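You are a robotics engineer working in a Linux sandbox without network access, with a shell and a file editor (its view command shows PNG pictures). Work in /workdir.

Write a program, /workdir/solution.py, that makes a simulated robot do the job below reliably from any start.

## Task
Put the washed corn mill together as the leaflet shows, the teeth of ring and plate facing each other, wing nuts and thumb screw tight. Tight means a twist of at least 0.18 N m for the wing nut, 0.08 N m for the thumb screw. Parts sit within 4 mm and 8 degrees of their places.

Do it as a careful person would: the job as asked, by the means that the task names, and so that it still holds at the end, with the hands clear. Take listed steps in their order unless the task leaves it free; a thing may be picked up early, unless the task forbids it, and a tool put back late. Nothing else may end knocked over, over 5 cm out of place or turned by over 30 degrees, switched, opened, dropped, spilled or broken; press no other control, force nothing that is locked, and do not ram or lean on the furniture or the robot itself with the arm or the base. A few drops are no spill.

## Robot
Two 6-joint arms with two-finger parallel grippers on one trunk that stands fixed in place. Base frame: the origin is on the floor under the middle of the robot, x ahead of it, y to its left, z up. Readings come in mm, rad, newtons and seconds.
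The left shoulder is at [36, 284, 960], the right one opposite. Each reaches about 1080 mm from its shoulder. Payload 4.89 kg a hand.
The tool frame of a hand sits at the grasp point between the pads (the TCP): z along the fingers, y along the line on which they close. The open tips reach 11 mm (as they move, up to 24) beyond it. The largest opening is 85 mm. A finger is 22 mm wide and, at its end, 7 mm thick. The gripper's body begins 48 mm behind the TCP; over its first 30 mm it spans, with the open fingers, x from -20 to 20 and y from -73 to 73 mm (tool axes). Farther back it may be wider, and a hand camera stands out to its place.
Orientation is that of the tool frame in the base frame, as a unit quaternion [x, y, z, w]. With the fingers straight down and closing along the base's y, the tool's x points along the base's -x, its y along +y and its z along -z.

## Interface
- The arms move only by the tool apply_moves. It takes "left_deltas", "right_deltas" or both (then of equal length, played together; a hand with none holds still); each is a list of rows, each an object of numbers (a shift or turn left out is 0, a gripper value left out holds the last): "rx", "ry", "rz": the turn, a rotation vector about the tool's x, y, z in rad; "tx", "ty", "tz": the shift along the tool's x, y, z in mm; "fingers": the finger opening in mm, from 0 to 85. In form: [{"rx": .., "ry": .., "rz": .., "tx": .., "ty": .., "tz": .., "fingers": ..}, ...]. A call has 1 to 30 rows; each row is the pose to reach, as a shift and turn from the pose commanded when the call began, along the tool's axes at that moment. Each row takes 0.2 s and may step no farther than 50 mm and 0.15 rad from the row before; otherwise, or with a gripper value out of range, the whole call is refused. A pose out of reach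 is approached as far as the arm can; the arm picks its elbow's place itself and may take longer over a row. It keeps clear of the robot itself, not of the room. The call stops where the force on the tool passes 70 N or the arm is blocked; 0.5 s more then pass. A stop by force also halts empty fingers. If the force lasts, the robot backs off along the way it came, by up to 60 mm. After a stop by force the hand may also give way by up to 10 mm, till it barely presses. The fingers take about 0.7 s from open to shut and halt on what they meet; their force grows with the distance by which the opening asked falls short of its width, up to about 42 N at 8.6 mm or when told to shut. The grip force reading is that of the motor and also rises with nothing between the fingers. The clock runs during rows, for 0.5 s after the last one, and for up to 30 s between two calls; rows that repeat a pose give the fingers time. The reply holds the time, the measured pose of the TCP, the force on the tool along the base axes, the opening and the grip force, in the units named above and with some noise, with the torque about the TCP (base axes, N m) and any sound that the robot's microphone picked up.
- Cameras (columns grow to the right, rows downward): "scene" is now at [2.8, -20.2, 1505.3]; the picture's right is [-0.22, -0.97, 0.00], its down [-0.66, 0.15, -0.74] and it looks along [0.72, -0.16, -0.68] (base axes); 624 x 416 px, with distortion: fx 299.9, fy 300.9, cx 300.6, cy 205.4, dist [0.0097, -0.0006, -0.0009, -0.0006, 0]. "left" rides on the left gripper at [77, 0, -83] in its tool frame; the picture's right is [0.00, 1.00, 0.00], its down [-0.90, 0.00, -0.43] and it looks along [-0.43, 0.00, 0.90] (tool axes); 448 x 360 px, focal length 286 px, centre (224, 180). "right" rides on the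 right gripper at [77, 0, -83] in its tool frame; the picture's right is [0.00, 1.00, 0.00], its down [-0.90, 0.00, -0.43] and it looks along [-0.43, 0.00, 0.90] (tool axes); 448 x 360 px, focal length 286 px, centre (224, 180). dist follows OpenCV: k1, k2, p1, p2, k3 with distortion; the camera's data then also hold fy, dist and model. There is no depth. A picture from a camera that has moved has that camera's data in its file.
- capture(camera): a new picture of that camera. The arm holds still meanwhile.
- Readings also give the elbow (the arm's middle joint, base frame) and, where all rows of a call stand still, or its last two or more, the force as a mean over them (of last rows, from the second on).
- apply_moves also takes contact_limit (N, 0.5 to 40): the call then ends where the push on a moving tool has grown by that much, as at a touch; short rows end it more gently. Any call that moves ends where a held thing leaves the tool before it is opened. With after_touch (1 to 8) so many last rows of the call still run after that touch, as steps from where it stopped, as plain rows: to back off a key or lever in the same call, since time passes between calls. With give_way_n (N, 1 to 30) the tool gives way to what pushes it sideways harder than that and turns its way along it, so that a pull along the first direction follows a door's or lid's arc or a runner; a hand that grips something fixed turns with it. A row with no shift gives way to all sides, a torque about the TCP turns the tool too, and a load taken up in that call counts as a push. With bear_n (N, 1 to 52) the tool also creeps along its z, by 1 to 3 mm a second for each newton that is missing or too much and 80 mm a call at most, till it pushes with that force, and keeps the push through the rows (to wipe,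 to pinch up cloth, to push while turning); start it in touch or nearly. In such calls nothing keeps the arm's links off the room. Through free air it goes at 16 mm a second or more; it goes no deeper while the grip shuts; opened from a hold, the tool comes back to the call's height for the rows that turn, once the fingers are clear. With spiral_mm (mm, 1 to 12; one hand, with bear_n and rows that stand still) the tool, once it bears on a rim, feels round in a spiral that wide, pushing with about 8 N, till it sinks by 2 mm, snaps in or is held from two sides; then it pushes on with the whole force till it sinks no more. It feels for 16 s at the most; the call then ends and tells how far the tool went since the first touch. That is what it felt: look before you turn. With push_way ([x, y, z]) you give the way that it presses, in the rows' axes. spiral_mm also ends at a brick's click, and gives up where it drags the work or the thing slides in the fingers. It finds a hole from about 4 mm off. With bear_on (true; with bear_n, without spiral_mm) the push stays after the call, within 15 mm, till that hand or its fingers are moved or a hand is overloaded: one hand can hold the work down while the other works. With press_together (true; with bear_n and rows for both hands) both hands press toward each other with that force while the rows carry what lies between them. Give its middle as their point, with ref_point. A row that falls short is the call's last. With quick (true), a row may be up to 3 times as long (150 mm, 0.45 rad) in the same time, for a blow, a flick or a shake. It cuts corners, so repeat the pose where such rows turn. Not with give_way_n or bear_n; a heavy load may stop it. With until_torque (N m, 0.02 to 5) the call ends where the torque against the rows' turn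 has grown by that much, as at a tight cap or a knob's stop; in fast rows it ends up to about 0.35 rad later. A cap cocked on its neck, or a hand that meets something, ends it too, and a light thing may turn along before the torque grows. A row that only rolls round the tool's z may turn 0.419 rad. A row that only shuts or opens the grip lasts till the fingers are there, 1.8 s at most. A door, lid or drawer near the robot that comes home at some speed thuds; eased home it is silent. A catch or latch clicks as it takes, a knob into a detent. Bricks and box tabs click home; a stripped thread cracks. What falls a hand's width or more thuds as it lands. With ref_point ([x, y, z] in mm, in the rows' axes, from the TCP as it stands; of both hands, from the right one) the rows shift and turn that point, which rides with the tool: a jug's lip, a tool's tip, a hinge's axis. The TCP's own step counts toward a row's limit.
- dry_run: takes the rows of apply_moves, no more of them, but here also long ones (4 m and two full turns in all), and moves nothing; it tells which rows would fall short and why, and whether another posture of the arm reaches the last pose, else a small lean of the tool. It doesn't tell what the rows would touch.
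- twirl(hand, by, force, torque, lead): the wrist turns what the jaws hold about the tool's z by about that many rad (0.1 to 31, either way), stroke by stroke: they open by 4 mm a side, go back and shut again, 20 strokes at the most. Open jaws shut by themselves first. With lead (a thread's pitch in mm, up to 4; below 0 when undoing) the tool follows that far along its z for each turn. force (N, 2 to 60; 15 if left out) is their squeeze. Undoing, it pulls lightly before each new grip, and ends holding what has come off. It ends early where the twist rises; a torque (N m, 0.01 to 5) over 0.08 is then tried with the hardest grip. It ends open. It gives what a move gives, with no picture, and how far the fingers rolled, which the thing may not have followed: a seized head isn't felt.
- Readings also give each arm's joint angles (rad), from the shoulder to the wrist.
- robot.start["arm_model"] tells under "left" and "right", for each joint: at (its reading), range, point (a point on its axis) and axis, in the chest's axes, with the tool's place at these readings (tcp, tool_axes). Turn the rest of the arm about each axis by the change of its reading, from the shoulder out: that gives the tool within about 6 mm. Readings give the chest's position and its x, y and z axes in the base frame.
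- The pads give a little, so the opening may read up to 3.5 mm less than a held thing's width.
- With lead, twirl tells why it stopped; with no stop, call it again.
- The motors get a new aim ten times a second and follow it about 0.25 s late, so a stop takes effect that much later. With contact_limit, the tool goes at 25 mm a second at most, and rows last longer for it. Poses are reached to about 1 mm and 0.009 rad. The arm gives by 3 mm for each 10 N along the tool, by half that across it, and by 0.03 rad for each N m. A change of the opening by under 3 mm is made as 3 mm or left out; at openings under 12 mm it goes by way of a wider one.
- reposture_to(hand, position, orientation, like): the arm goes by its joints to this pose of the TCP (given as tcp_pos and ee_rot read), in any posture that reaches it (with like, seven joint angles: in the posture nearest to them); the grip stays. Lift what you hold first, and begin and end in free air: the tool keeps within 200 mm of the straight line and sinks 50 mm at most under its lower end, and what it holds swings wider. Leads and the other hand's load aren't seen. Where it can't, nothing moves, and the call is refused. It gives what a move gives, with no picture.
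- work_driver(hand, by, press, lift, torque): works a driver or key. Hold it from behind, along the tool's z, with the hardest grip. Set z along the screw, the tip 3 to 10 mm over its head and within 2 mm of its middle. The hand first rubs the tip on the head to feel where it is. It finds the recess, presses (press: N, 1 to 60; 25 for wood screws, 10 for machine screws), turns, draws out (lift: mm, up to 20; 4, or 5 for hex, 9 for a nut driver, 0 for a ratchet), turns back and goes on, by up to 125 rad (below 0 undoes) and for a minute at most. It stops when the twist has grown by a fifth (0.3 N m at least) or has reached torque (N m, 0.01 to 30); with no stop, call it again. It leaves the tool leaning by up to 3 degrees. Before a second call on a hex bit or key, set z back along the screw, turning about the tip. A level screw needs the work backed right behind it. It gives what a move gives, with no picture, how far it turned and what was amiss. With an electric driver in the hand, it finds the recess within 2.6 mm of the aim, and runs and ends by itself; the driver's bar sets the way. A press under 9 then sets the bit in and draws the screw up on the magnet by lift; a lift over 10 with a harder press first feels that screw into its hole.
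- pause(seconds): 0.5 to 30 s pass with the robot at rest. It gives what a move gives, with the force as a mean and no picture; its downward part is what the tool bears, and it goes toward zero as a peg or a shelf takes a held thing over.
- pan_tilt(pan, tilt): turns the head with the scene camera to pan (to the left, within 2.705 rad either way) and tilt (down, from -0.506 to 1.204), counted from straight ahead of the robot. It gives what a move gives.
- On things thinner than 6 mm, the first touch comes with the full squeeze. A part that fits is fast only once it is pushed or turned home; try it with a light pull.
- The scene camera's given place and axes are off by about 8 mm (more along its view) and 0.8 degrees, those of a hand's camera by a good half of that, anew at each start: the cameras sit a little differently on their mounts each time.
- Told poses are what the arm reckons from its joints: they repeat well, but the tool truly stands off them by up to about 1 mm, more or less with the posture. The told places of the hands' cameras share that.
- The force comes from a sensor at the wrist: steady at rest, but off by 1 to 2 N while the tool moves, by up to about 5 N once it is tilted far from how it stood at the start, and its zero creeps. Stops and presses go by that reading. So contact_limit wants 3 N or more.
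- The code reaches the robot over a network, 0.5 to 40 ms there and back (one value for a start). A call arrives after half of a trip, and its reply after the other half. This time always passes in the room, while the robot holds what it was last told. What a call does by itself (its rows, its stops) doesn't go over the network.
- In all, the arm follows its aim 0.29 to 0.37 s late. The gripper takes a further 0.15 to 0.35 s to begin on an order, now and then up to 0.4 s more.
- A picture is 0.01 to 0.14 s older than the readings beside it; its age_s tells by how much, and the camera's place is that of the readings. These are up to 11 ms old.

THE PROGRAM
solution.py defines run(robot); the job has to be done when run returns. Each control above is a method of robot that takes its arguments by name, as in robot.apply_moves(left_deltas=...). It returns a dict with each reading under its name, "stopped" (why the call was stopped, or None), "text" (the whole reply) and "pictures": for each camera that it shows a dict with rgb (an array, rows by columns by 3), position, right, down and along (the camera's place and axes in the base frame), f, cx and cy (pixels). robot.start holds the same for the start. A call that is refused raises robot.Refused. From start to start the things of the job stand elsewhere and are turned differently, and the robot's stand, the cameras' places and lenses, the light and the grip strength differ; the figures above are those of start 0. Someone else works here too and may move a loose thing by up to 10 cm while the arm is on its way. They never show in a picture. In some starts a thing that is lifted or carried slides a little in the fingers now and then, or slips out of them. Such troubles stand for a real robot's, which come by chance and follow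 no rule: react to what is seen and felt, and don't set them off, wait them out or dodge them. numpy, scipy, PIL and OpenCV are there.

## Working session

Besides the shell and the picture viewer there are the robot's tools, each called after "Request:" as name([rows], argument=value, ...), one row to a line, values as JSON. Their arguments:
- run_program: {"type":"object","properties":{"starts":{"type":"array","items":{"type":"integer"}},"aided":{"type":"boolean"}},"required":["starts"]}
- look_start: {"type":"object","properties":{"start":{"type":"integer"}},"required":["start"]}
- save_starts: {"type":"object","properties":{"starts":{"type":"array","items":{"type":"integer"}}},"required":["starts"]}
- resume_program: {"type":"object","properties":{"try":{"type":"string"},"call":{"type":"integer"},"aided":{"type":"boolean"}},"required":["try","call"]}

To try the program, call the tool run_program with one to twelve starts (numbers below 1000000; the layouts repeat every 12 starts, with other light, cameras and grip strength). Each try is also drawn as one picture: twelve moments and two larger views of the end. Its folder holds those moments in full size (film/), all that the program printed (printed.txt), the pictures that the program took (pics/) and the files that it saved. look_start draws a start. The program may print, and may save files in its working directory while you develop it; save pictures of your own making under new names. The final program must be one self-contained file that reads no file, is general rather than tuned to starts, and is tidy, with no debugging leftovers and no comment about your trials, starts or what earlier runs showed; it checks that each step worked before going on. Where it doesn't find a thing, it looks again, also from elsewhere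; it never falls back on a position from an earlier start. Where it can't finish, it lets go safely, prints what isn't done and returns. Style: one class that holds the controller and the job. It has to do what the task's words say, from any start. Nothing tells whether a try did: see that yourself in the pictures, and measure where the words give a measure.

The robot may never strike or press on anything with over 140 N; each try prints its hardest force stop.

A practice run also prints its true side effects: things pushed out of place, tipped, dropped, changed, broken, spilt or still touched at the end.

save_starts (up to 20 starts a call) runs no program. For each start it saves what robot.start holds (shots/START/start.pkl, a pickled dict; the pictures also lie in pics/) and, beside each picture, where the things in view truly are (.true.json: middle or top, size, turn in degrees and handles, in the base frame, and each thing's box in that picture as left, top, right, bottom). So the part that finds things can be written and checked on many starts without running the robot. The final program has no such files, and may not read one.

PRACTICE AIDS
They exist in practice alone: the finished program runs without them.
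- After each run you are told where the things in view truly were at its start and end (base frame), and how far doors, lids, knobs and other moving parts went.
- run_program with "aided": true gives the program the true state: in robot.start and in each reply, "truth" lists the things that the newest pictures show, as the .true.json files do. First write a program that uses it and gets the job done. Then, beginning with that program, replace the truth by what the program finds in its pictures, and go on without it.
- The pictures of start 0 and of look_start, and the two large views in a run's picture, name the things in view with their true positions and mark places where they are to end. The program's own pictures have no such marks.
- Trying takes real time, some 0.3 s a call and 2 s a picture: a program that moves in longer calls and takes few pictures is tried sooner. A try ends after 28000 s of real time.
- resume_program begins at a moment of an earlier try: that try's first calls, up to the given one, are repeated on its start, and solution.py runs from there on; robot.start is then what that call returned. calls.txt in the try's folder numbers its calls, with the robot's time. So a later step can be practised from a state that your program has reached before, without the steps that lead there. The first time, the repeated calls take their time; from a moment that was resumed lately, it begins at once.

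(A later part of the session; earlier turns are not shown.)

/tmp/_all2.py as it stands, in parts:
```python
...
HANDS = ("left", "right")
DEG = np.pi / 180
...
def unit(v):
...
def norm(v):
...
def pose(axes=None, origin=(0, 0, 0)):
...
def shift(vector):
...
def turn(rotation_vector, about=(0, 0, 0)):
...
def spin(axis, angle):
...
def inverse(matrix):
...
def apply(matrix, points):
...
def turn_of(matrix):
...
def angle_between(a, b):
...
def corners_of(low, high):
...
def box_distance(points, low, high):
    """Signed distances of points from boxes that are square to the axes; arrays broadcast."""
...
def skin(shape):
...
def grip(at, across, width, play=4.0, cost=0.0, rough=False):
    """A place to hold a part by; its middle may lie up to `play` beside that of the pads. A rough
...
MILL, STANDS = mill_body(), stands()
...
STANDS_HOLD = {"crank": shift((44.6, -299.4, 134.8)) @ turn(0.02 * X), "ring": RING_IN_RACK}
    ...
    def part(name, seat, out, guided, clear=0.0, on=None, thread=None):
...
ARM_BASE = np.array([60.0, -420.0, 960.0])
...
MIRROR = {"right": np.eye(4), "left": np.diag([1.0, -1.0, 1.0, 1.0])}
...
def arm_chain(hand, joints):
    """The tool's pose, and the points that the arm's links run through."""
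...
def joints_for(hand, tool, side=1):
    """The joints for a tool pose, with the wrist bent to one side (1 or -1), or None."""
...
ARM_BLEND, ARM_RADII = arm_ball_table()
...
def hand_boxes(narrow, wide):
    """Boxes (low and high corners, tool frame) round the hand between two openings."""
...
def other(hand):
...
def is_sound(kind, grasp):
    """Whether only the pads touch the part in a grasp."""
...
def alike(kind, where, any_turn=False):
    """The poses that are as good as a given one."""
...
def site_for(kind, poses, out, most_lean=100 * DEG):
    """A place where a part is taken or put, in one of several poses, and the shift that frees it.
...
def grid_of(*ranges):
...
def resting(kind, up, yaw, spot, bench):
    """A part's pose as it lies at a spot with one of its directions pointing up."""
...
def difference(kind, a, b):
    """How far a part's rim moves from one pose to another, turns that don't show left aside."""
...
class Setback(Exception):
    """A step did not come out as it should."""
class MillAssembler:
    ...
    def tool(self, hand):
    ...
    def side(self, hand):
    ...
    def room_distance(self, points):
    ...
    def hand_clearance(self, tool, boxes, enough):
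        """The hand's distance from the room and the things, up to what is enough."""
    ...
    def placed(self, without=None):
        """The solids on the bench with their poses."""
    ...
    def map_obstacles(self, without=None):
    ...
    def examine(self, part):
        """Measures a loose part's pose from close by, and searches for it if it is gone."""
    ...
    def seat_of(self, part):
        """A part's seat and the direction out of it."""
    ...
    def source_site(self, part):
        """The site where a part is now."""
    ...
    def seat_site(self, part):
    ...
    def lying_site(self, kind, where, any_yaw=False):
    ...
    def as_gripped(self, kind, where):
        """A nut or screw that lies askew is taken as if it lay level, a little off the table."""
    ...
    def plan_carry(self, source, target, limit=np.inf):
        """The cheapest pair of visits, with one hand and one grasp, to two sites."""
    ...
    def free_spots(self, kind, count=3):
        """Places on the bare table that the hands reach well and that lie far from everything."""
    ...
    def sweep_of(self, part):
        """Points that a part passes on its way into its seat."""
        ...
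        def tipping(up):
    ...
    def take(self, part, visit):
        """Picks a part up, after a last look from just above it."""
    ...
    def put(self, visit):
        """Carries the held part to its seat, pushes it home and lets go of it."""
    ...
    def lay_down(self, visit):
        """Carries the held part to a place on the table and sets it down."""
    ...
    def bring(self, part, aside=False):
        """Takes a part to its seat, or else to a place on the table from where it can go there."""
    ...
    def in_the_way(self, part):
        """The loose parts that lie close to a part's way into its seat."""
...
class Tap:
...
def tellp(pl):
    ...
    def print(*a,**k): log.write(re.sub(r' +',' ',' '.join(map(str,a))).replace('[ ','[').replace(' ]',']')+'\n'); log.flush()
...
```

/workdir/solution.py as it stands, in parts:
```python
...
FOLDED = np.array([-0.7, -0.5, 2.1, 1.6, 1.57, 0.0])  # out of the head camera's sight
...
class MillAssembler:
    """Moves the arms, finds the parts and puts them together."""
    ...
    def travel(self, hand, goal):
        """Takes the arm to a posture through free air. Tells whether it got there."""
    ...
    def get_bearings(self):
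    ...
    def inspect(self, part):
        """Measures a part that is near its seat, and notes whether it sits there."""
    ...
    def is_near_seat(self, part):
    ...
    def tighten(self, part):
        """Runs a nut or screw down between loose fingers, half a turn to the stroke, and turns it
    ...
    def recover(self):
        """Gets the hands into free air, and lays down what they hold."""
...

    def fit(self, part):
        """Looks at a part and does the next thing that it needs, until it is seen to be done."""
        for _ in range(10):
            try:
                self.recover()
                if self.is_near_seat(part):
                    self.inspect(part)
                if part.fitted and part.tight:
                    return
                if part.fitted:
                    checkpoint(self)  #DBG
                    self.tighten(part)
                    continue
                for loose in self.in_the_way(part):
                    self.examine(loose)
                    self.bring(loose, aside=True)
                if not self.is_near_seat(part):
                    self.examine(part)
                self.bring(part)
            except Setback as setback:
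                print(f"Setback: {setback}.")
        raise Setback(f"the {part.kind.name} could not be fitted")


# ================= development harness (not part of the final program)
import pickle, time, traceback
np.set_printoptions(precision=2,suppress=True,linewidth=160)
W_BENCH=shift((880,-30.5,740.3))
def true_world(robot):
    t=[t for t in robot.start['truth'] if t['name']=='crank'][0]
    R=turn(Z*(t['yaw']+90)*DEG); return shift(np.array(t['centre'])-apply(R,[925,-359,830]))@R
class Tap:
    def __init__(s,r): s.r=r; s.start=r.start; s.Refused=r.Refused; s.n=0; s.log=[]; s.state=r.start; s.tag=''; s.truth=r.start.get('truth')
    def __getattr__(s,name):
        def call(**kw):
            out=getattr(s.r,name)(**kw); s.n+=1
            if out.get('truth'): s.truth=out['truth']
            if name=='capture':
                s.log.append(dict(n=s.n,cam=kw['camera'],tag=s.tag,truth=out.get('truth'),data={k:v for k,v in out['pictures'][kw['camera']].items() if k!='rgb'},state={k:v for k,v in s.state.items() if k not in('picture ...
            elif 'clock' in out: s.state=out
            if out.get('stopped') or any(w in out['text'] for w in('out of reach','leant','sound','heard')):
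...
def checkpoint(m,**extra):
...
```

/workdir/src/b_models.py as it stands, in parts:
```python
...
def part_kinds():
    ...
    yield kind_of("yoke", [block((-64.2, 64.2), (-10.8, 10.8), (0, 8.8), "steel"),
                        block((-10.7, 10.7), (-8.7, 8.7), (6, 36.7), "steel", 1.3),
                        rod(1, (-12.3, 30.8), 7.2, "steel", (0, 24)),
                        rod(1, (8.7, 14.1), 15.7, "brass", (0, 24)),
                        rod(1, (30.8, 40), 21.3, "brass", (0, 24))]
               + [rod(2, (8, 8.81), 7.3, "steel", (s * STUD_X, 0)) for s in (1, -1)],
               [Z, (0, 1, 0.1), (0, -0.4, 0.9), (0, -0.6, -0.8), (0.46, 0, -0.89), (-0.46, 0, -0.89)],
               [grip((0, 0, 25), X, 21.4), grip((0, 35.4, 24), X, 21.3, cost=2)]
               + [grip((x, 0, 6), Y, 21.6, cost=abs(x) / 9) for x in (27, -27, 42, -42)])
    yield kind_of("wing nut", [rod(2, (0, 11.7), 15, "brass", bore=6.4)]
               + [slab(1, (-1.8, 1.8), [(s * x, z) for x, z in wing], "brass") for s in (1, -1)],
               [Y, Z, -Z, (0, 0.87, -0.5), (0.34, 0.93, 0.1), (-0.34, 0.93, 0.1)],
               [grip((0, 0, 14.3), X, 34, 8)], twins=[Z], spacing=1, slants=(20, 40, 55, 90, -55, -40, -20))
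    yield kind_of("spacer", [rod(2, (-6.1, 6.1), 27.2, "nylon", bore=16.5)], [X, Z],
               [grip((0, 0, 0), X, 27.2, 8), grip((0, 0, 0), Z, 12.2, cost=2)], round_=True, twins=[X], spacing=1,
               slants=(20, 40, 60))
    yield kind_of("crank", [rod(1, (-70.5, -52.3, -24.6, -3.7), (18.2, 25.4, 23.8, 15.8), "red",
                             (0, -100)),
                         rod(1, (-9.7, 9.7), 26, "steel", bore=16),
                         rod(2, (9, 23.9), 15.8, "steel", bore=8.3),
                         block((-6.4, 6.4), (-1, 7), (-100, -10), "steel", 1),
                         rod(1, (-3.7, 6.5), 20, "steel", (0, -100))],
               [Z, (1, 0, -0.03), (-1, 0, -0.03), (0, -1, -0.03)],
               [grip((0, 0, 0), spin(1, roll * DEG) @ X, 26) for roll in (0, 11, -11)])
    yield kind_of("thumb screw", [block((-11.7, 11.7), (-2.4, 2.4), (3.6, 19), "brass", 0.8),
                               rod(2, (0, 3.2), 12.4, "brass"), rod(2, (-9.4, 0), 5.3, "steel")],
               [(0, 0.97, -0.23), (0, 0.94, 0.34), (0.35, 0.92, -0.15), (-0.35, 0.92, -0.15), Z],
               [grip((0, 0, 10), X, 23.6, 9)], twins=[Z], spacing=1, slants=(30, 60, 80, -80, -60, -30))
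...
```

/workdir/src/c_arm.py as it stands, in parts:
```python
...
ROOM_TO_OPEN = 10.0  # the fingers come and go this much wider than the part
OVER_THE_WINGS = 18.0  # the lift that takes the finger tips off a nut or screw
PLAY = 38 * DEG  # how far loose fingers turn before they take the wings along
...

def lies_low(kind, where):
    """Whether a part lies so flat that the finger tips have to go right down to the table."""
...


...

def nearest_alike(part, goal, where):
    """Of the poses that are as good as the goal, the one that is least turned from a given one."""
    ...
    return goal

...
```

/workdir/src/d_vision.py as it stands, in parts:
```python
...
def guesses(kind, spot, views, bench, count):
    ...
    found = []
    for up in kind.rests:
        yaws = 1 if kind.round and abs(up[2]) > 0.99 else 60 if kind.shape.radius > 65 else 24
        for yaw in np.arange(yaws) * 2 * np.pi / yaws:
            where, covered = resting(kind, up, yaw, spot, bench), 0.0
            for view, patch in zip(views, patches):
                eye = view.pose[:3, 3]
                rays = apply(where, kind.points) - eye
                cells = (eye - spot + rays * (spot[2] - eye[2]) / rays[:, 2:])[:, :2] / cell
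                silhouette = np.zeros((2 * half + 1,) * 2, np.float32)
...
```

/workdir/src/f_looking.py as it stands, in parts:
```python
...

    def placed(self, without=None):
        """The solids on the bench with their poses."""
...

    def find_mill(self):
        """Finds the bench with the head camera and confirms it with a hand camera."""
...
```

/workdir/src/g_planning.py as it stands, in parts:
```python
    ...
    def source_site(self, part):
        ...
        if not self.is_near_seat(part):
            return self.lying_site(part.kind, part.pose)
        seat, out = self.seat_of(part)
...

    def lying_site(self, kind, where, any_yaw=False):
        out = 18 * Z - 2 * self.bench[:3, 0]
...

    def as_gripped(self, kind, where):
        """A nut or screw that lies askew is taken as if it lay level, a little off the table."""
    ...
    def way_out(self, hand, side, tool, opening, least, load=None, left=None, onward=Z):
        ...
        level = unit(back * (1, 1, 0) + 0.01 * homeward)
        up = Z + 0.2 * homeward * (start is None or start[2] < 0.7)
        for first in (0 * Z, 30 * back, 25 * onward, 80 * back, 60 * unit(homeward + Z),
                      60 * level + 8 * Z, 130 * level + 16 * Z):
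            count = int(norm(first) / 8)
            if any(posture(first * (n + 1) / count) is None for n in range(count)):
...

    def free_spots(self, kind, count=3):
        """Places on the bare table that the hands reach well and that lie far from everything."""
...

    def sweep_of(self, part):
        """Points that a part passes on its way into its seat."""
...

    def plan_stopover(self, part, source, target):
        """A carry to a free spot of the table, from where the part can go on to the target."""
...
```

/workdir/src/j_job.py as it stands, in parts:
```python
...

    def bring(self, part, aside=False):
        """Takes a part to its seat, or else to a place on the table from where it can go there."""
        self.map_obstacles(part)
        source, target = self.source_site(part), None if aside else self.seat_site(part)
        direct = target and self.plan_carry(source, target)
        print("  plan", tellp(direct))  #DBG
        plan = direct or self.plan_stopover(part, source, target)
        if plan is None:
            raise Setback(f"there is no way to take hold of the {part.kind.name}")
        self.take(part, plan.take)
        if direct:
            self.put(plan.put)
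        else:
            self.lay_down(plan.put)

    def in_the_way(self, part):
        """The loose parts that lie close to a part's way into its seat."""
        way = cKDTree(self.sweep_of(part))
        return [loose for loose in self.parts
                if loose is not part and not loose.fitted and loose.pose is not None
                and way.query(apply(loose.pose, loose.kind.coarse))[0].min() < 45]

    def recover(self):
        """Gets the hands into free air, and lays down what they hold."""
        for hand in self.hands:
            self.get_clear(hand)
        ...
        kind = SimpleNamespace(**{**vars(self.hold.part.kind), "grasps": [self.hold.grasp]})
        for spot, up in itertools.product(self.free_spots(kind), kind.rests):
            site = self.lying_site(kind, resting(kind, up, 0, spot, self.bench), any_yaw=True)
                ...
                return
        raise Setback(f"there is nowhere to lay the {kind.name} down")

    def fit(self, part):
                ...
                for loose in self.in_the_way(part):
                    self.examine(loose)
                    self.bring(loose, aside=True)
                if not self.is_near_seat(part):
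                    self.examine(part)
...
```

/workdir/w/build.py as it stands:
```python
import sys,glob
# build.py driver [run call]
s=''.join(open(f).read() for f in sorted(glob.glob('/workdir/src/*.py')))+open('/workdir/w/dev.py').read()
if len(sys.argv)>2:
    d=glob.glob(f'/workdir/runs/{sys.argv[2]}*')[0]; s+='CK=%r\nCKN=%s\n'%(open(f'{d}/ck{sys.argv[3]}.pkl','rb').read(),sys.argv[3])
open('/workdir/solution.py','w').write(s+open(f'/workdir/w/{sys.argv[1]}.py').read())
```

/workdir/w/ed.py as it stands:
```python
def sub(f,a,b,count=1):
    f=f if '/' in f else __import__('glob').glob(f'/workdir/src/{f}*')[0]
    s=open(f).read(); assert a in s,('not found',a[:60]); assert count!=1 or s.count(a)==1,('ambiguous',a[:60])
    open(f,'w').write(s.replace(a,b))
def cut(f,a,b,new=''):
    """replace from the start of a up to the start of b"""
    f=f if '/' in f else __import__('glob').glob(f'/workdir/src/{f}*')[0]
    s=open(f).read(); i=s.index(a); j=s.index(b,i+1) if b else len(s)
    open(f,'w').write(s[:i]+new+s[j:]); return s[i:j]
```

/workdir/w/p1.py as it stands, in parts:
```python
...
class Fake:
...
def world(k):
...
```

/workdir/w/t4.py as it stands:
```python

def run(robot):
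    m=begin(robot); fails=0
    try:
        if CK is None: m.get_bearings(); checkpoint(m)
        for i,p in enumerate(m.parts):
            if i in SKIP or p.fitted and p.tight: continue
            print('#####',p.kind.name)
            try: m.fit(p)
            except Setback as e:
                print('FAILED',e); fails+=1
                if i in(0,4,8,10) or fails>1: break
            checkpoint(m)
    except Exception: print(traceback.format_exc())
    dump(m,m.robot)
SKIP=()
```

View /workdir/w/a.png

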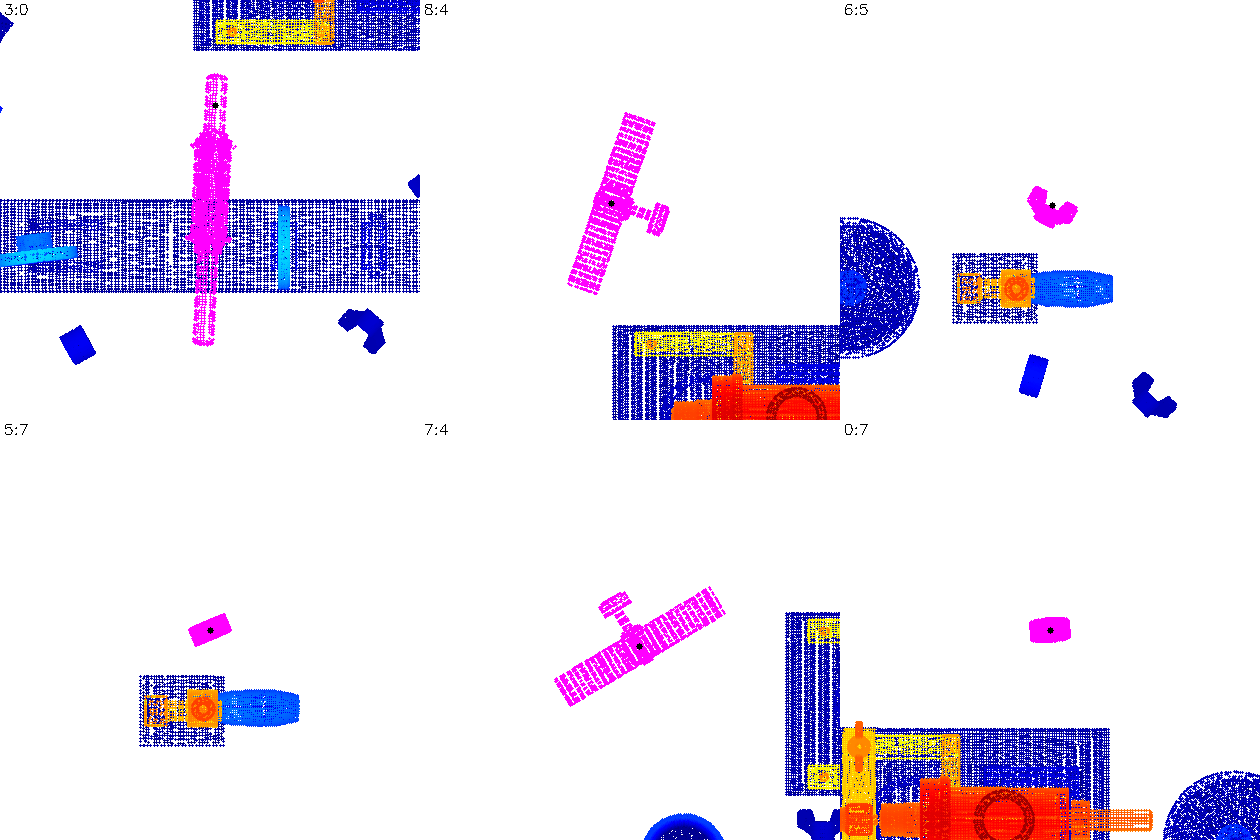

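```bash
cd /workdir && export OMP_NUM_THREADS=1 && cat > w/p6.py <<'E'
__name__='x'; exec(open('/workdir/w/p1.py').read())
print([np.round(j['range'],2).tolist() for j in Fake.start['arm_model']['right']['joints']] if 'joints' in Fake.start['arm_model']['right'] else str(Fake.start['arm_model']['right'])[:600])
def full(m,tool,boxes):
    lo,hi=boxes; P=m.cloud.data[m.cloud.query_ball_point(tool[:3,3],220)]; d=box_distance(((P-tool[:3,3])@tool[:3,:3])[:,None],lo,hi)
    i,b=np.unravel_index(d.argmin(),d.shape); return d.min(),b,apply(inverse(m.bench),P[i]).round(),m.room_distance(apply(tool,corners_of(lo,hi))).min()
for a in sys.argv[1:]:
    k,i=map(int,a.split(':')); m=world(k)
    for p in m.parts[:i]: p.pose=m.seat_of(p)[0]
    p=m.parts[i]; m.map_obstacles(p); site=m.lying_site(p.kind,p.pose); R=[]
    for h,g,s,q in zip(*np.nonzero(np.isfinite(site.costs))):
        if h==0: continue
        gr=p.kind.grasps[g]; tool=site.tools[g,q]; j=joints_for(HANDS[h],tool,(1,-1)[s])
        if j is None or not is_sound(p.kind,gr): continue
        c=full(m,tool,hand_boxes(gr.grip.width,gr.grip.width+10))
        if c[3]>0.5:
            ch=arm_chain(HANDS[h],j)[1]; B=ARM_BLEND@ch; z=tool[:3,2]
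            R.append((-c[0],'c%.1f box%d %s w%d lean%d az%d camaz%d s%d arm %.0f %.0f'%(c[0],c[1],c[2],gr.grip.width,np.arccos(-z[2])/DEG,np.arctan2(-z[1],-z[0])/DEG,np.arctan2(tool[1,0],tool[0,0])/DEG,s,(m.cloud.query(B)[0]-ARM_RADII).min(),(m.room_distance(B)-ARM_RADII).min()),j.round(2)))
    R.sort(key=lambda r:r[0]); print(a,len(R))
    for r in R[:24:3]: print('  ',*r[1:])
E
python w/p6.py 6:5 5:7
```

```text
Still running in the background as job /tmp/bash_jobs.1000/f27793730ad6 (pid 4616).
```

```bash
cd /workdir && kill -- -$(cat /tmp/bash_jobs.1000/f27793730ad6/pid); sed -i 's/print(a,len(R))/print(a,len(R),flush=True)/' w/p6.py; export OMP_NUM_THREADS=1; timeout 400 python -u w/p6.py 6:5 | cut -c1-700
```

```text
{'at': [-0.01815, 0.03944, 0.0, 1.41267, 1.45124, 1.57027, -0.01693], 'range': [[-2.96706, 2.96706], [-1.65806, 1.95477], [0.0, 0.0], [0.03491, 2.86234], [-1.15192, 4.76475], [-2.96706, 2.96706], [-3.05433, 3.05433]], 'point': [[60.0, -420.0, 0.0], [62.5, -282.0, 0.0], [62.5, -282.0, 0.0], [76.9, -413.3, 424.7], [466.1, -420.4, 471.1], [468.4, -293.4, 471.1], [568.3, -295.2, 371.0]], 'axis': [[0.0, 0.0, 1.0], [0.0182, 0.9998, 0.0], [0.0, 0.0, 0.0], [0.0182, 0.9998, 0.0], [-0.0182, -0.9998, 0.0], [-0.9998, 0.0182, 0.0008], [-0.0008, 0.0005, -1.0]], 'slides': [False, False, False, False, False, 
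6:5 1806
   c-1.0 box3 [  49. -324.   45.] w20 lean15 az-119 camaz-117 s0 arm 17 119 [-0.14  1.23  0.61  1.94  1.33 -1.23]
   c-1.0 box10 [  49. -324.   45.] w20 lean15 az-119 camaz62 s0 arm 17 119 [-0.14  1.23  0.61  1.94  1.33  1.91]
   c-1.1 box3 [  51. -322.   44.] w20 lean20 az-118 camaz-117 s0 arm 22 117 [-0.16  1.21  0.68  2.01  1.24 -1.24]
   c-1.5 box10 [  51. -324.   44.] w20 lean20 az-118 camaz62 s0 arm 23 117 [-0.17  1.21  0.68  2.01  1.24  1.9 ]
   c-1.5 box3 [  52. -321.   43.] w20 lean20 az-118 camaz-117 s0 arm 21 116 [-0.16  1.22  0.67  2.01  1.24 -1.24]
   c-1.5 box10 [  52. -321.   43.] w20 lean20 az-118 camaz62 s0 arm 21 116 [-0.16  1.22  0.67  2.01  1.24  1.9 ]
   c-1.6 box10 [  50. -325.   44.] w20 lean10 az-120 camaz62 s0 arm 13 118 [-0.13  1.26  0.54  1.87  1.41  1.93]
   c-1.6 box15 [  57. -302.  133.] w30 lean0 az152 camaz-152 s0 arm 11 121 [-0.08  1.42  0.17  1.6   1.57 -0.56]
```

```bash
cd /workdir && export OMP_NUM_THREADS=1 && cp -r src /tmp/src_bak2 && cat > /tmp/e1.py <<'E'
import sys; sys.path.insert(0,'/workdir/w')
from ed import *
cut('g_','    def lying_site','    def as_gripped','''    def lying_site(self, kind, poses):
        out = 18 * Z - 1.5 * self.bench[:3, 0]
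        if kind.name == "crank" and difference(kind, poses[0], self.bench @ STANDS_HOLD["crank"]) < 30:
            out = -38 * self.bench[:3, 1]
        return site_for(kind, poses, out)

    def spare_site(self, kind, up, spot):
        """A site at a spot of the table, with all the turns in which a part has room there."""
        where = resting(kind, up, 0, spot, self.bench)
        poses = alike(kind, self.as_gripped(kind, where))
        if not (kind.round and abs(up[2]) > 0.99):
            poses = [turn(yaw * Z, spot) @ there for there in poses[::12 if kind.round else 1]
                     for yaw in np.arange(24) * 15 * DEG + turn_of(self.bench)[2]]
        poses = [there for there in poses if self.cloud.query(apply(there, kind.coarse))[0].min() > 8]
        return self.lying_site(kind, poses) if poses else None

''')
sub('g_','return self.lying_site(part.kind, part.pose)','return self.lying_site(part.kind, alike(part.kind, self.as_gripped(part.kind, part.pose)))')
sub('g_','''        up = Z + 0.2 * homeward * (start is None or start[2] < 0.7)
        for first in (0 * Z, 30 * back, 25 * onward, 80 * back, 60 * unit(homeward + Z),
                      60 * level + 8 * Z, 130 * level + 16 * Z):''','''        up = Z + 0.2 * homeward * (start is None or start[2] < 0.7)
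        sideways = [way * np.cross(Z, homeward) + 10 * homeward + 8 * Z for way in (110, -110)]
        for first in [0 * Z, 30 * back, 25 * onward, 80 * back, 60 * unit(homeward + Z),
                      60 * level + 8 * Z, 130 * level + 16 * Z] + sideways:''')
cut('g_','    def free_spots','    def sweep_of','''    def free_spots(self, count=4):
        """Places on the bare table that the hands reach well and that lie far from everything."""
        spots = grid_of(np.arange(-150, 11, 10), np.arange(-440, 311, 10), [0]).reshape(-1, 3)
        spots = apply(self.bench, spots)
        points = np.vstack([self.cloud.data] + [self.sweep_of(part) for part in self.parts
                                                if part.kind.name == "crank"])
        near, near_tall = (cKDTree(points[points[:, 2] > self.bench[2, 3] + height, :2]).query(spots[:, :2])[0]
                           for height in (0, 25))
        far = np.max([norm(spots - apply(MIRROR[hand], ARM_BASE)) for hand in self.hands], axis=0)
        worth = np.where(near > 30, np.minimum(near, 70) + np.minimum(near_tall, 130) - 0.25 * far, -np.inf)
        chosen = []
        while len(chosen) < count and np.isfinite(worth.max()):
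            chosen.append(spots[worth.argmax()])
            worth[norm(spots - chosen[-1]) < 120] = -np.inf
        return chosen

''')
cut('g_','    def plan_stopover',None,'''    def spare_sites(self, kind, ups):
        for spot, up in itertools.product(self.free_spots(), ups):
            site = self.spare_site(kind, up, spot)
            if site is not None:
                yield up, site

    def plan_stopover(self, part, source, target, limit):
        """A carry to a free spot of the table, from where the part can go on to the target."""
        kind = part.kind
        for up, site in self.spare_sites(kind, kind.rests[:kind.handy]):
            t=time.process_time()  #DBG
            onward = target and self.plan_carry(site, target, limit)
            plan = onward and self.plan_carry(source, self.lying_site(kind, alike(kind, onward.take.pose)), limit)
            if target is None or onward and not plan and tipping(kind, part.pose, up) > 0.5:
                plan = self.plan_carry(source, site, limit)
            print("  stopover", round(limit, 1), apply(inverse(self.bench) @ site.poses[0], kind.shape.middle).round(), up, "onward", tellp(onward), "first", tellp(plan), round(time.process_time()-t))  #DBG
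            if plan:
                return plan
        return None

    def plan_anywhere(self, part, source):
        """A carry to a free spot of the table that, if it can, puts a part on another side."""
        kind = part.kind
        for up in sorted(kind.rests, key=lambda up: tipping(kind, part.pose, up) < 0.5):
            for _, site in self.spare_sites(kind, [up]):
                plan = self.plan_carry(source, site)
                if plan:
                    return plan
        return None

    def plan_move(self, part, aside):
        """The best next carry for a part, and whether it ends at the seat."""
        source, target = self.source_site(part), None if aside else self.seat_site(part)
        easiest = self.plan_carry(source, source)
        if easiest is None:
            return None, False
        direct = target and self.plan_carry(source, target)
        print("  plan", round(easiest.cost, 1), tellp(direct))  #DBG
        if direct:
            easier = direct.cost > AWKWARD and self.plan_stopover(part, source, target, direct.cost - 2)
            return easier or direct, not easier
        return (self.plan_stopover(part, source, target, max(AWKWARD, easiest.cost + 1))
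                or self.plan_stopover(part, source, target, np.inf)
                or self.plan_anywhere(part, source)), False

    def hindrance(self, part):
        """The loose neighbour without which a hand could get at a part."""
        middle = apply(part.pose, part.kind.shape.middle)
        gaps = [(norm(apply(loose.pose, loose.kind.coarse) - middle).min(), loose) for loose in self.parts
                if loose is not part and not loose.fitted and loose.pose is not None]
        near = [loose for gap, loose in sorted(gaps, key=lambda item: item[0]) if gap < 130]
        for gone in [[loose] for loose in near] + [near] * (len(near) > 1):
            self.map_obstacles(part, *gone)
            source = self.source_site(part)
            if self.plan_carry(source, source):
                return gone[0]
        raise Setback(f"there is no way to take hold of the {part.kind.name}")
''')
sub('c_','def nearest_alike','''def tipping(kind, where, up):
    """The angle by which a part has to be tipped for one of its directions to point up."""
    ups = [twin[:3, :3].T @ where[2, :3] for twin in kind.twins]
    if kind.round:
        return min(abs(angle_between(up, Z) - angle_between(now, Z)) for now in ups)
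    return min(angle_between(up, now) for now in ups)


def nearest_alike''')
sub('c_','OVER_THE_WINGS = ','AWKWARD = 8.0  # a carry that costs more is done only where nothing easier is found\nOVER_THE_WINGS = ')
cut('f_','    def placed','    def find_mill','''    def placed(self, *without):
        """The solids on the bench with their poses."""
        return [(MILL, self.bench), (STANDS, self.bench)] + [
            (part.kind.shape, part.pose) for part in self.parts
            if part.pose is not None and all(part is not gone for gone in without)]

    def map_obstacles(self, *without):
        self.cloud = cKDTree(np.vstack([apply(where, skin(shape))
                                        for shape, where in self.placed(*without)]))

''')
sub('b_','''               + [grip((x, 0, 6), Y, 21.6, cost=abs(x) / 9) for x in (27, -27, 42, -42)])''','''               + [grip((x, 0, z), Y, 21.6, 0, abs(x) / 9) for x in (27, -27, 36, -36, 45, -45) for z in (6, 8.5)])''')
cut('j_','    def bring','    def in_the_way','''    def bring(self, part, aside=False):
        """Takes a part to its seat, or else to a place on the table from where it can go there.
        Where no hand can get at it, it makes room."""
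        self.map_obstacles(part)
        plan, to_seat = self.plan_move(part, aside)
        if plan is None and aside:
            raise Setback(f"the {part.kind.name} cannot be moved out of the way")
        if plan is None:
            self.put_aside(self.hindrance(part))
            return
        try:
            self.take(part, plan.take)
            if to_seat:
                self.put(plan.put)
            else:
                self.lay_down(plan.put)
        except Setback:
            distrust(part.kind, plan.take.grasp)
            raise

    def put_aside(self, part):
        self.examine(part)
        self.bring(part, aside=True)

''')
cut('j_','        for spot, up in itertools.product(self.free_spots(kind)','        raise Setback(f"there is nowhere','''        for up in kind.rests:
            for _, site in self.spare_sites(kind, [up]):
                site.costs[HANDS.index(other(self.hold.hand))] = np.inf
                plan = self.plan_carry(site, site)
                if plan is not None:
                    self.lay_down(plan.put)
                    return
''')
sub('j_','''                    self.examine(loose)
                    self.bring(loose, aside=True)
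''','''                    self.put_aside(loose)
''')
sub('c_','def lies_low','''def distrust(kind, failed):
    """Makes the grasps dearer that are like one that has failed."""
    for grasp in kind.grasps:
        if grasp.grip is failed.grip and grasp.tool[:3, 2] @ failed.tool[:3, 2] > np.cos(12 * DEG):
            grasp.cost += 0.4


def lies_low''')
E
python /tmp/e1.py && cat > w/p4.py <<'E'
exec(open('/workdir/w/p1.py').read().split("if __name__")[0])
import builtins
V=len(sys.argv)>2
def print(*a,**k):
    if V: builtins.print(*a,**k,flush=True)
# p4.py 3,8:4,6:5 [v]
for a in sys.argv[1].split(','):
    k,*only=map(int,a.split(':')); m=world(k)
    for i,p in enumerate(m.parts):
        if not only or i in only:
            t=time.time(); o=[]
            def aside(q):
                m.map_obstacles(q); pl,_=m.plan_move(q,True); o.append('aside %s %s'%(q.kind.name,tellp(pl)))
                if pl: q.pose=pl.put.pose
            for q in m.in_the_way(p): aside(q)
            for hop in range(5):
                m.map_obstacles(p); pl,seat=m.plan_move(p,False)
                if pl is None:
                    try: aside(m.hindrance(p)); continue
                    except Setback as e: o.append(str(e)); break
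                if seat: o.append(tellp(pl)); break
                p.pose=pl.put.pose; o.append('VIA '+tellp(pl)+' up%s'%p.pose[2,:3].round(1))
            if len(o)>1 or pl is None or pl.cost>8 or V: builtins.print(k,i,p.kind.name[:5],' >> '.join(o),'%.0fs'%(time.time()-t),flush=True)
        p.pose=m.seat_of(p)[0]; p.fitted=True
E
(timeout 500 python w/p4.py 3:0,8:4,7:4,0:7 > /tmp/a.txt 2>&1 &  timeout 500 python w/p4.py 6:5,5:7 > /tmp/b.txt 2>&1; wait); cat /tmp/a.txt /tmp/b.txt
```

```text
3 0 auger VIA l 3.0 w14 ox-0 d4.5 | lean16 az177 s1 c3.8 | lean25 az74 s1 c6.0 up[0. 1. 0.] >> r 1.9 w14 ox0 d11.0 | lean0 az74 s1 c4.4 | lean15 az179 s1 c3.0 8s
8 4 yoke there is no way to take hold of the yoke 4s
0 7 space VIA r 9.6 w28 ox3 d4.5 | lean28 az-147 s1 c3.8 | lean20 az-125 s1 c6.0 up[0. 1. 0.] >> r 3.3 w27 ox-8 d7.0 | lean4 az-165 s1 c5.0 | lean4 az-90 s1 c2.8 19s
6 5 wing  aside crank r 1.1 w26 ox-0 d11.0 | lean11 az-173 s1 c5.7 | lean10 az-134 s1 c6.0 >> VIA r 10.1 w20 ox3 d4.5 | lean20 az-118 s1 c1.9 | lean19 az-149 s1 c2.0 up[-0.  1.  0.] >> r 6.7 w34 ox-8 d4.5 | lean65 az-59 s1 c4.4 | lean24 az-149 s1 c2.2 19s
5 7 space aside crank r 1.3 w26 ox-0 d11.0 | lean13 az91 s1 c4.6 | lean15 az-135 s1 c6.0 >> r 5.8 w27 ox-8 d4.5 | lean18 az-104 s1 c2.0 | lean9 az89 s1 c2.2 40s
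```

```bash
cd /workdir && export OMP_NUM_THREADS=1 && cat > /tmp/e1.py <<'E'
import sys; sys.path.insert(0,'/workdir/w')
from ed import *
sub('b_','''               [Z, (1, 0, -0.03), (-1, 0, -0.03), (0, -1, -0.03)],
               [grip((0, 0, 0), spin(1, roll * DEG) @ X, 26) for roll in (0, 11, -11)])''','''               [(0, -1, 0.033), (1, 0, -0.03), (-1, 0, -0.03)],
               [grip((0, 0, 0), spin(1, roll * DEG) @ X, 26) for roll in (0, 11, -11)]
               + [grip((0, -40, -100), across, 24.6, 0, 4, True) for across in (X, Z)])''')
E
python /tmp/e1.py; cat > w/p7.py <<'E'
__name__='x'; exec(open('/workdir/w/p1.py').read())
k,i=map(int,sys.argv[1].split(':')); m=world(k)
for p in m.parts[:i]: p.pose=m.seat_of(p)[0]; p.fitted=True
p=m.parts[i]; m.map_obstacles(p); site=m.source_site(p); print(tellp(m.plan_carry(site,site))); n=0
for idx,(stage,c) in site.checks.items():
    if stage>=3 and n<12:
        n+=1; hand=HANDS[idx[0]]; g=p.kind.grasps[idx[1]]; tool=site.tools[idx[1::2]]; j=joints_for(hand,tool,(1,-1)[idx[2]]); B=ARM_BLEND@arm_chain(hand,j)[1]; z=tool[:3,2]
        a=m.cloud.query(B)[0]-ARM_RADII; r=m.room_distance(B)-ARM_RADII
        print(hand,g.grip.at,'lean%d az%d'%(np.arccos(-z[2])/DEG,np.arctan2(-z[1],-z[0])/DEG),'c%.1f'%site.clearances[idx[1::2]],'arm',a.argmin(),a.min().round(),r.argmin(),r.min().round(),j, m.hand_clearance(shift(site.out)@tool,hand_boxes(21,21),20).__round__(1))
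E
python w/p7.py 8:4
```

```text
NONE
left [27.   0.   8.5] lean24 az163 c1.3 arm 45 11.0 45 103.0 [ 0.22  1.39  0.41  2.24  1.54 -0.11] -8.5
left [27.   0.   8.5] lean29 az162 c0.7 arm 45 11.0 45 97.0 [ 0.21  1.34  0.57  2.43  1.53 -0.11] -12.3
```

```bash
cd /workdir && export OMP_NUM_THREADS=1 && cat > /tmp/e1.py <<'E'
import sys; sys.path.insert(0,'/workdir/w')
from ed import *
sub('b_','''for x in (27, -27, 36, -36, 45, -45) for z in (6, 8.5)])''','''for x in (27, -27, 42, -42) for z in (6, 8.5)]
               + [grip((x, 0, 9), spin(2, skew * DEG) @ Y, 24.7, 0, 4, True) for x in (27, -27) for skew in (8, -8)])''')
E
python /tmp/e1.py; python w/p7.py 8:4;(timeout 500 python w/p4.py 8:4 > /tmp/a.txt 2>&1 &  timeout 500 python w/p4.py 6:5:8,5:7:8 > /tmp/b.txt 2>&1; wait); cat /tmp/a.txt /tmp/b.txt
```

```text
NONE
left [27.   0.   8.5] lean24 az163 c1.3 arm 45 11.0 45 103.0 [ 0.22  1.39  0.41  2.24  1.54 -0.11] -8.5
left [27.   0.   8.5] lean29 az162 c0.7 arm 45 11.0 45 97.0 [ 0.21  1.34  0.57  2.43  1.53 -0.11] -12.3
8 4 yoke there is no way to take hold of the yoke 4s
6 5 wing  aside crank r 6.8 w24 ox-0 d11.0 | lean36 az-90 s1 c6.0 | lean53 az-149 s1 c6.0 >> VIA r 10.1 w20 ox3 d4.5 | lean20 az-118 s1 c1.9 | lean19 az-149 s1 c2.0 up[-0.  1.  0.] >> r 6.7 w34 ox-8 d4.5 | lean65 az-59 s1 c4.4 | lean24 az-149 s1 c2.2 34s
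6 8 crank aside lid r 0.9 w23 ox0 d11.0 | lean5 az-46 s1 c6.0 | lean4 az-150 s1 c6.0 >> r 6.5 w26 ox4 d4.5 | lean38 az-161 s1 c2.3 | lean50 az-80 s1 c1.9 2s
5 7 space aside crank r 7.3 w24 ox-0 d7.0 | lean36 az-90 s1 c6.0 | lean53 az-135 s1 c6.0 >> r 5.8 w27 ox-8 d4.5 | lean18 az-104 s1 c2.0 | lean9 az89 s1 c2.2 58s
```

```bash
cd /workdir && export OMP_NUM_THREADS=1 && cat > /tmp/e1.py <<'E'
import sys; sys.path.insert(0,'/workdir/w')
from ed import *
sub('b_','''               + [grip((0, -40, -100), across, 24.6, 0, 4, True)''','''               + [grip((0, -6, 0), X, 26, cost=0.3)]
               + [grip((0, -40, -100), across, 24.6, 0, 7, True)''')
E
python /tmp/e1.py; grep -h -A8 '#####' runs/022*/log.txt runs/014*6/log.txt | grep -E '####|lifted' | cut -c1-90; grep -h lifted runs/022*/log.txt runs/014*6/log.txt runs/014*6/printed.txt| cut -c1-90; cat >> w/p7.py <<'E'
for gi,g in enumerate(p.kind.grasps):
    if g.grip.rough and g.grip.at[0]>0:
        tool=site.tools[gi,0]; z=tool[:3,2]; j=joints_for('left',tool,1)
        if j is not None and abs(j[5])>2 and np.arccos(-z[2])<35*DEG: print(int(np.arccos(-z[2])/DEG),j,is_sound(p.kind,g),round(m.hand_clearance(tool,hand_boxes(24.7,34.7),6),1),box_distance(apply(g.held, p.kind.coarse)[:, None],*hand_boxes(24.7,34.7)).min(axis=0).min().round(1))
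E
python w/p7.py 8:4
```

```text
##### wing nut
##### wing nut
 lifted 34.0 [-0.3 -0.4 -0.2] [0.09 -0.03 -0.05]
##### spacer
 lifted 25.5 [0.3 -0.2 0.2] [0.03 0.02 -0.01]
##### crank
 lifted 23.7 [0.1 -0.7 -0.7] [0.1 0.03 -0.03]
##### thumb screw
 lifted 24.1 [1.6 0.4 -0.4] [-0.08 0.13 0.04]
##### hopper
 lifted 5.5 [0. -0.7 -0.8] [0.1 0.04 -0.03]
##### lid
 lifted 23.7 [0.2 -0.4 -0.3] [0.04 0.06 0.01]
##### cup
 lifted 59.2 [0.7 0.8 0.3] [-0.18 0.12 0.04]
 lifted 34.0 [-0.3 -0.4 -0.2] [0.09 -0.03 -0.05]
 lifted 33.3 [1.9 -2.8 0.2] [0.24 0.13 0.45]
 lifted 25.5 [0.3 -0.2 0.2] [0.03 0.02 -0.01]
 lifted 23.7 [0.1 -0.7 -0.7] [0.1 0.03 -0.03]
 lifted 25.5 [0.1 -0.3 -1.5] [0.02 0.05 0.01]
 lifted 24.1 [1.6 0.4 -0.4] [-0.08 0.13 0.04]
 lifted 5.5 [0. -0.7 -0.8] [0.1 0.04 -0.03]
 lifted 23.7 [0.2 -0.4 -0.3] [0.04 0.06 0.01]
 lifted 59.2 [0.7 0.8 0.3] [-0.18 0.12 0.04]
 lifted 13.7 [0.1 -0.3 -2.8] [0.04 -0.14 -0.03]
 lifted 57.7 [0.2 -0.2 -1.2] [0.04 0.02 -0.01]
 lifted 25.5 [-2.1 1. 0.2] [0.09 -0.14 0.23]
 lifted 20.7 [-0.3 0. -0.5] [0.01 -0.01 -0.03]
 lifted 21.8 [0.6 -0.5 -2.5] [0.11 0.06 0.]
NONE
left [27.   0.   8.5] lean24 az163 c1.3 arm 45 11.0 45 103.0 [ 0.22  1.39  0.41  2.24  1.54 -0.11] -8.5
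left [27.   0.   8.5] lean29 az162 c0.7 arm 45 11.0 45 97.0 [ 0.21  1.34  0.57  2.43  1.53 -0.11] -12.3
24 [0.2  1.39 0.41 2.22 1.47 2.89] True -0.5 0.0
24 [0.2  1.4  0.4  2.22 1.47 2.89] True 0.1 0.0
24 [0.2  1.41 0.39 2.22 1.48 2.89] True -2.2 -0.2
24 [0.2  1.42 0.36 2.21 1.48 2.89] True -5.8 -0.2
29 [0.19 1.34 0.57 2.42 1.45 2.89] True 0.0 0.0
29 [0.19 1.34 0.56 2.41 1.45 2.89] True -0.6 0.0
29 [0.19 1.35 0.55 2.41 1.45 2.9 ] True -2.7 -0.2
29 [0.19 1.36 0.53 2.4  1.45 2.9 ] True -6.2 -0.2
34 [0.19 1.31 0.68 2.59 1.43 2.9 ] True 0.5 0.0
34 [0.19 1.31 0.68 2.58 1.43 2.9 ] True -1.2 0.0
34 [0.19 1.32 0.66 2.58 1.43 2.9 ] True -3.2 0.0
34 [0.19 1.34 0.64 2.57 1.43 2.9 ] True -6.5 -0.2
```

```bash
cd /workdir && export OMP_NUM_THREADS=1 && cat > /tmp/e1.py <<'E'
import sys; sys.path.insert(0,'/workdir/w')
from ed import *
sub('b_','''               + [grip((x, 0, 9), spin(2, skew * DEG) @ Y, 24.7, 0, 4, True) for x in (27, -27) for skew in (8, -8)])''','''               + [grip((x, 0, 8.5), spin(2, skew) @ Y, 21.6 + 27 * abs(skew), 0, 3 + 5 * abs(skew), True)
                  for x in (29, -29) for skew in np.linspace(-0.45, 0.45, 6)])''')
cut('j_','    def fit(self, part):',None,'''    def fit(self, part):
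        """Looks at a part and does the next thing that it needs, until it is seen to be done."""
        for _ in range(14):
            try:
                self.recover()
                if self.is_near_seat(part):
                    self.inspect(part)
                if part.fitted and part.tight:
                    return
                if part.fitted:
                    checkpoint(self)  #DBG
                    self.tighten(part)
                    continue
                for loose in self.in_the_way(part):
                    self.put_aside(loose)
                if not self.is_near_seat(part):
                    self.examine(part)
                self.bring(part)
            except (Setback, self.robot.Refused) as setback:
                print(f"Setback: {setback}.")
        raise Setback(f"the {part.kind.name} could not be fitted")

    def withdraw(self):
        """Leaves the hands empty and clear of the work."""
        if self.bench is None:
            return
        try:
            self.recover()
        except (Setback, self.robot.Refused) as setback:
            print(f"Setback: {setback}.")
        for hand in self.hands:
            self.travel(hand, FOLDED)

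    def assemble(self):
        try:
            self.get_bearings()
            for part in self.parts:
                self.fit(part)
        except (Setback, self.robot.Refused) as setback:
            print(f"Giving up: {setback}.")
        self.withdraw()
        undone = [part.kind.name for part in self.parts if not (part.fitted and part.tight)]
        print("Not done: " + ", ".join(undone) if undone else "The mill is put together.")
''')
E
python /tmp/e1.py; (timeout 500 python w/p4.py 8:4 > /tmp/a.txt 2>&1 &  timeout 500 python w/p4.py 6:5:8 > /tmp/b.txt 2>&1; wait); cat /tmp/a.txt /tmp/b.txt
cat > w/final.py <<'E'
import glob
s=''.join(l for f in sorted(glob.glob('/workdir/src/*.py')) for l in open(f) if not l.rstrip().endswith('#DBG'))
open('/workdir/solution.py','w').write(s+'\n\ndef run(robot):\n    MillAssembler(robot).assemble()\n')
E
sed -i 's/^    dump(m,m.robot)/    try: m.withdraw()\n    except Exception: print(traceback.format_exc())\n    print("END",[p.kind.name for p in m.parts if not (p.fitted and p.tight)]); dump(m,m.robot)/' w/t4.py; python w/build.py t4 && python -c "import solution" && echo ok
```

```text
8 4 yoke VIA l 15.2 w33 ox0 d2.5 | lean29 az137 s1 c0.7 | lean30 az169 s1 c0.8 up[0. 0. 1.] >> l 1.2 w21 ox-2 d11.0 | lean15 az-75 s1 c6.0 | lean15 az89 s1 c6.0 17s
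6 5 wing  aside crank r 9.8 w24 ox-0 d11.0 | lean36 az-90 s1 c6.0 | lean53 az-149 s1 c6.0 >> VIA r 10.1 w20 ox3 d4.5 | lean20 az-118 s1 c1.9 | lean19 az-149 s1 c2.0 up[-0.  1.  0.] >> r 6.7 w34 ox-8 d4.5 | lean65 az-59 s1 c4.4 | lean24 az-149 s1 c2.2 68s
6 8 crank aside lid r 0.9 w23 ox0 d11.0 | lean5 az-46 s1 c6.0 | lean4 az-150 s1 c6.0 >> r 4.2 w26 ox4 d7.0 | lean43 az-149 s1 c3.6 | lean44 az-89 s1 c5.8 2s
ok
```

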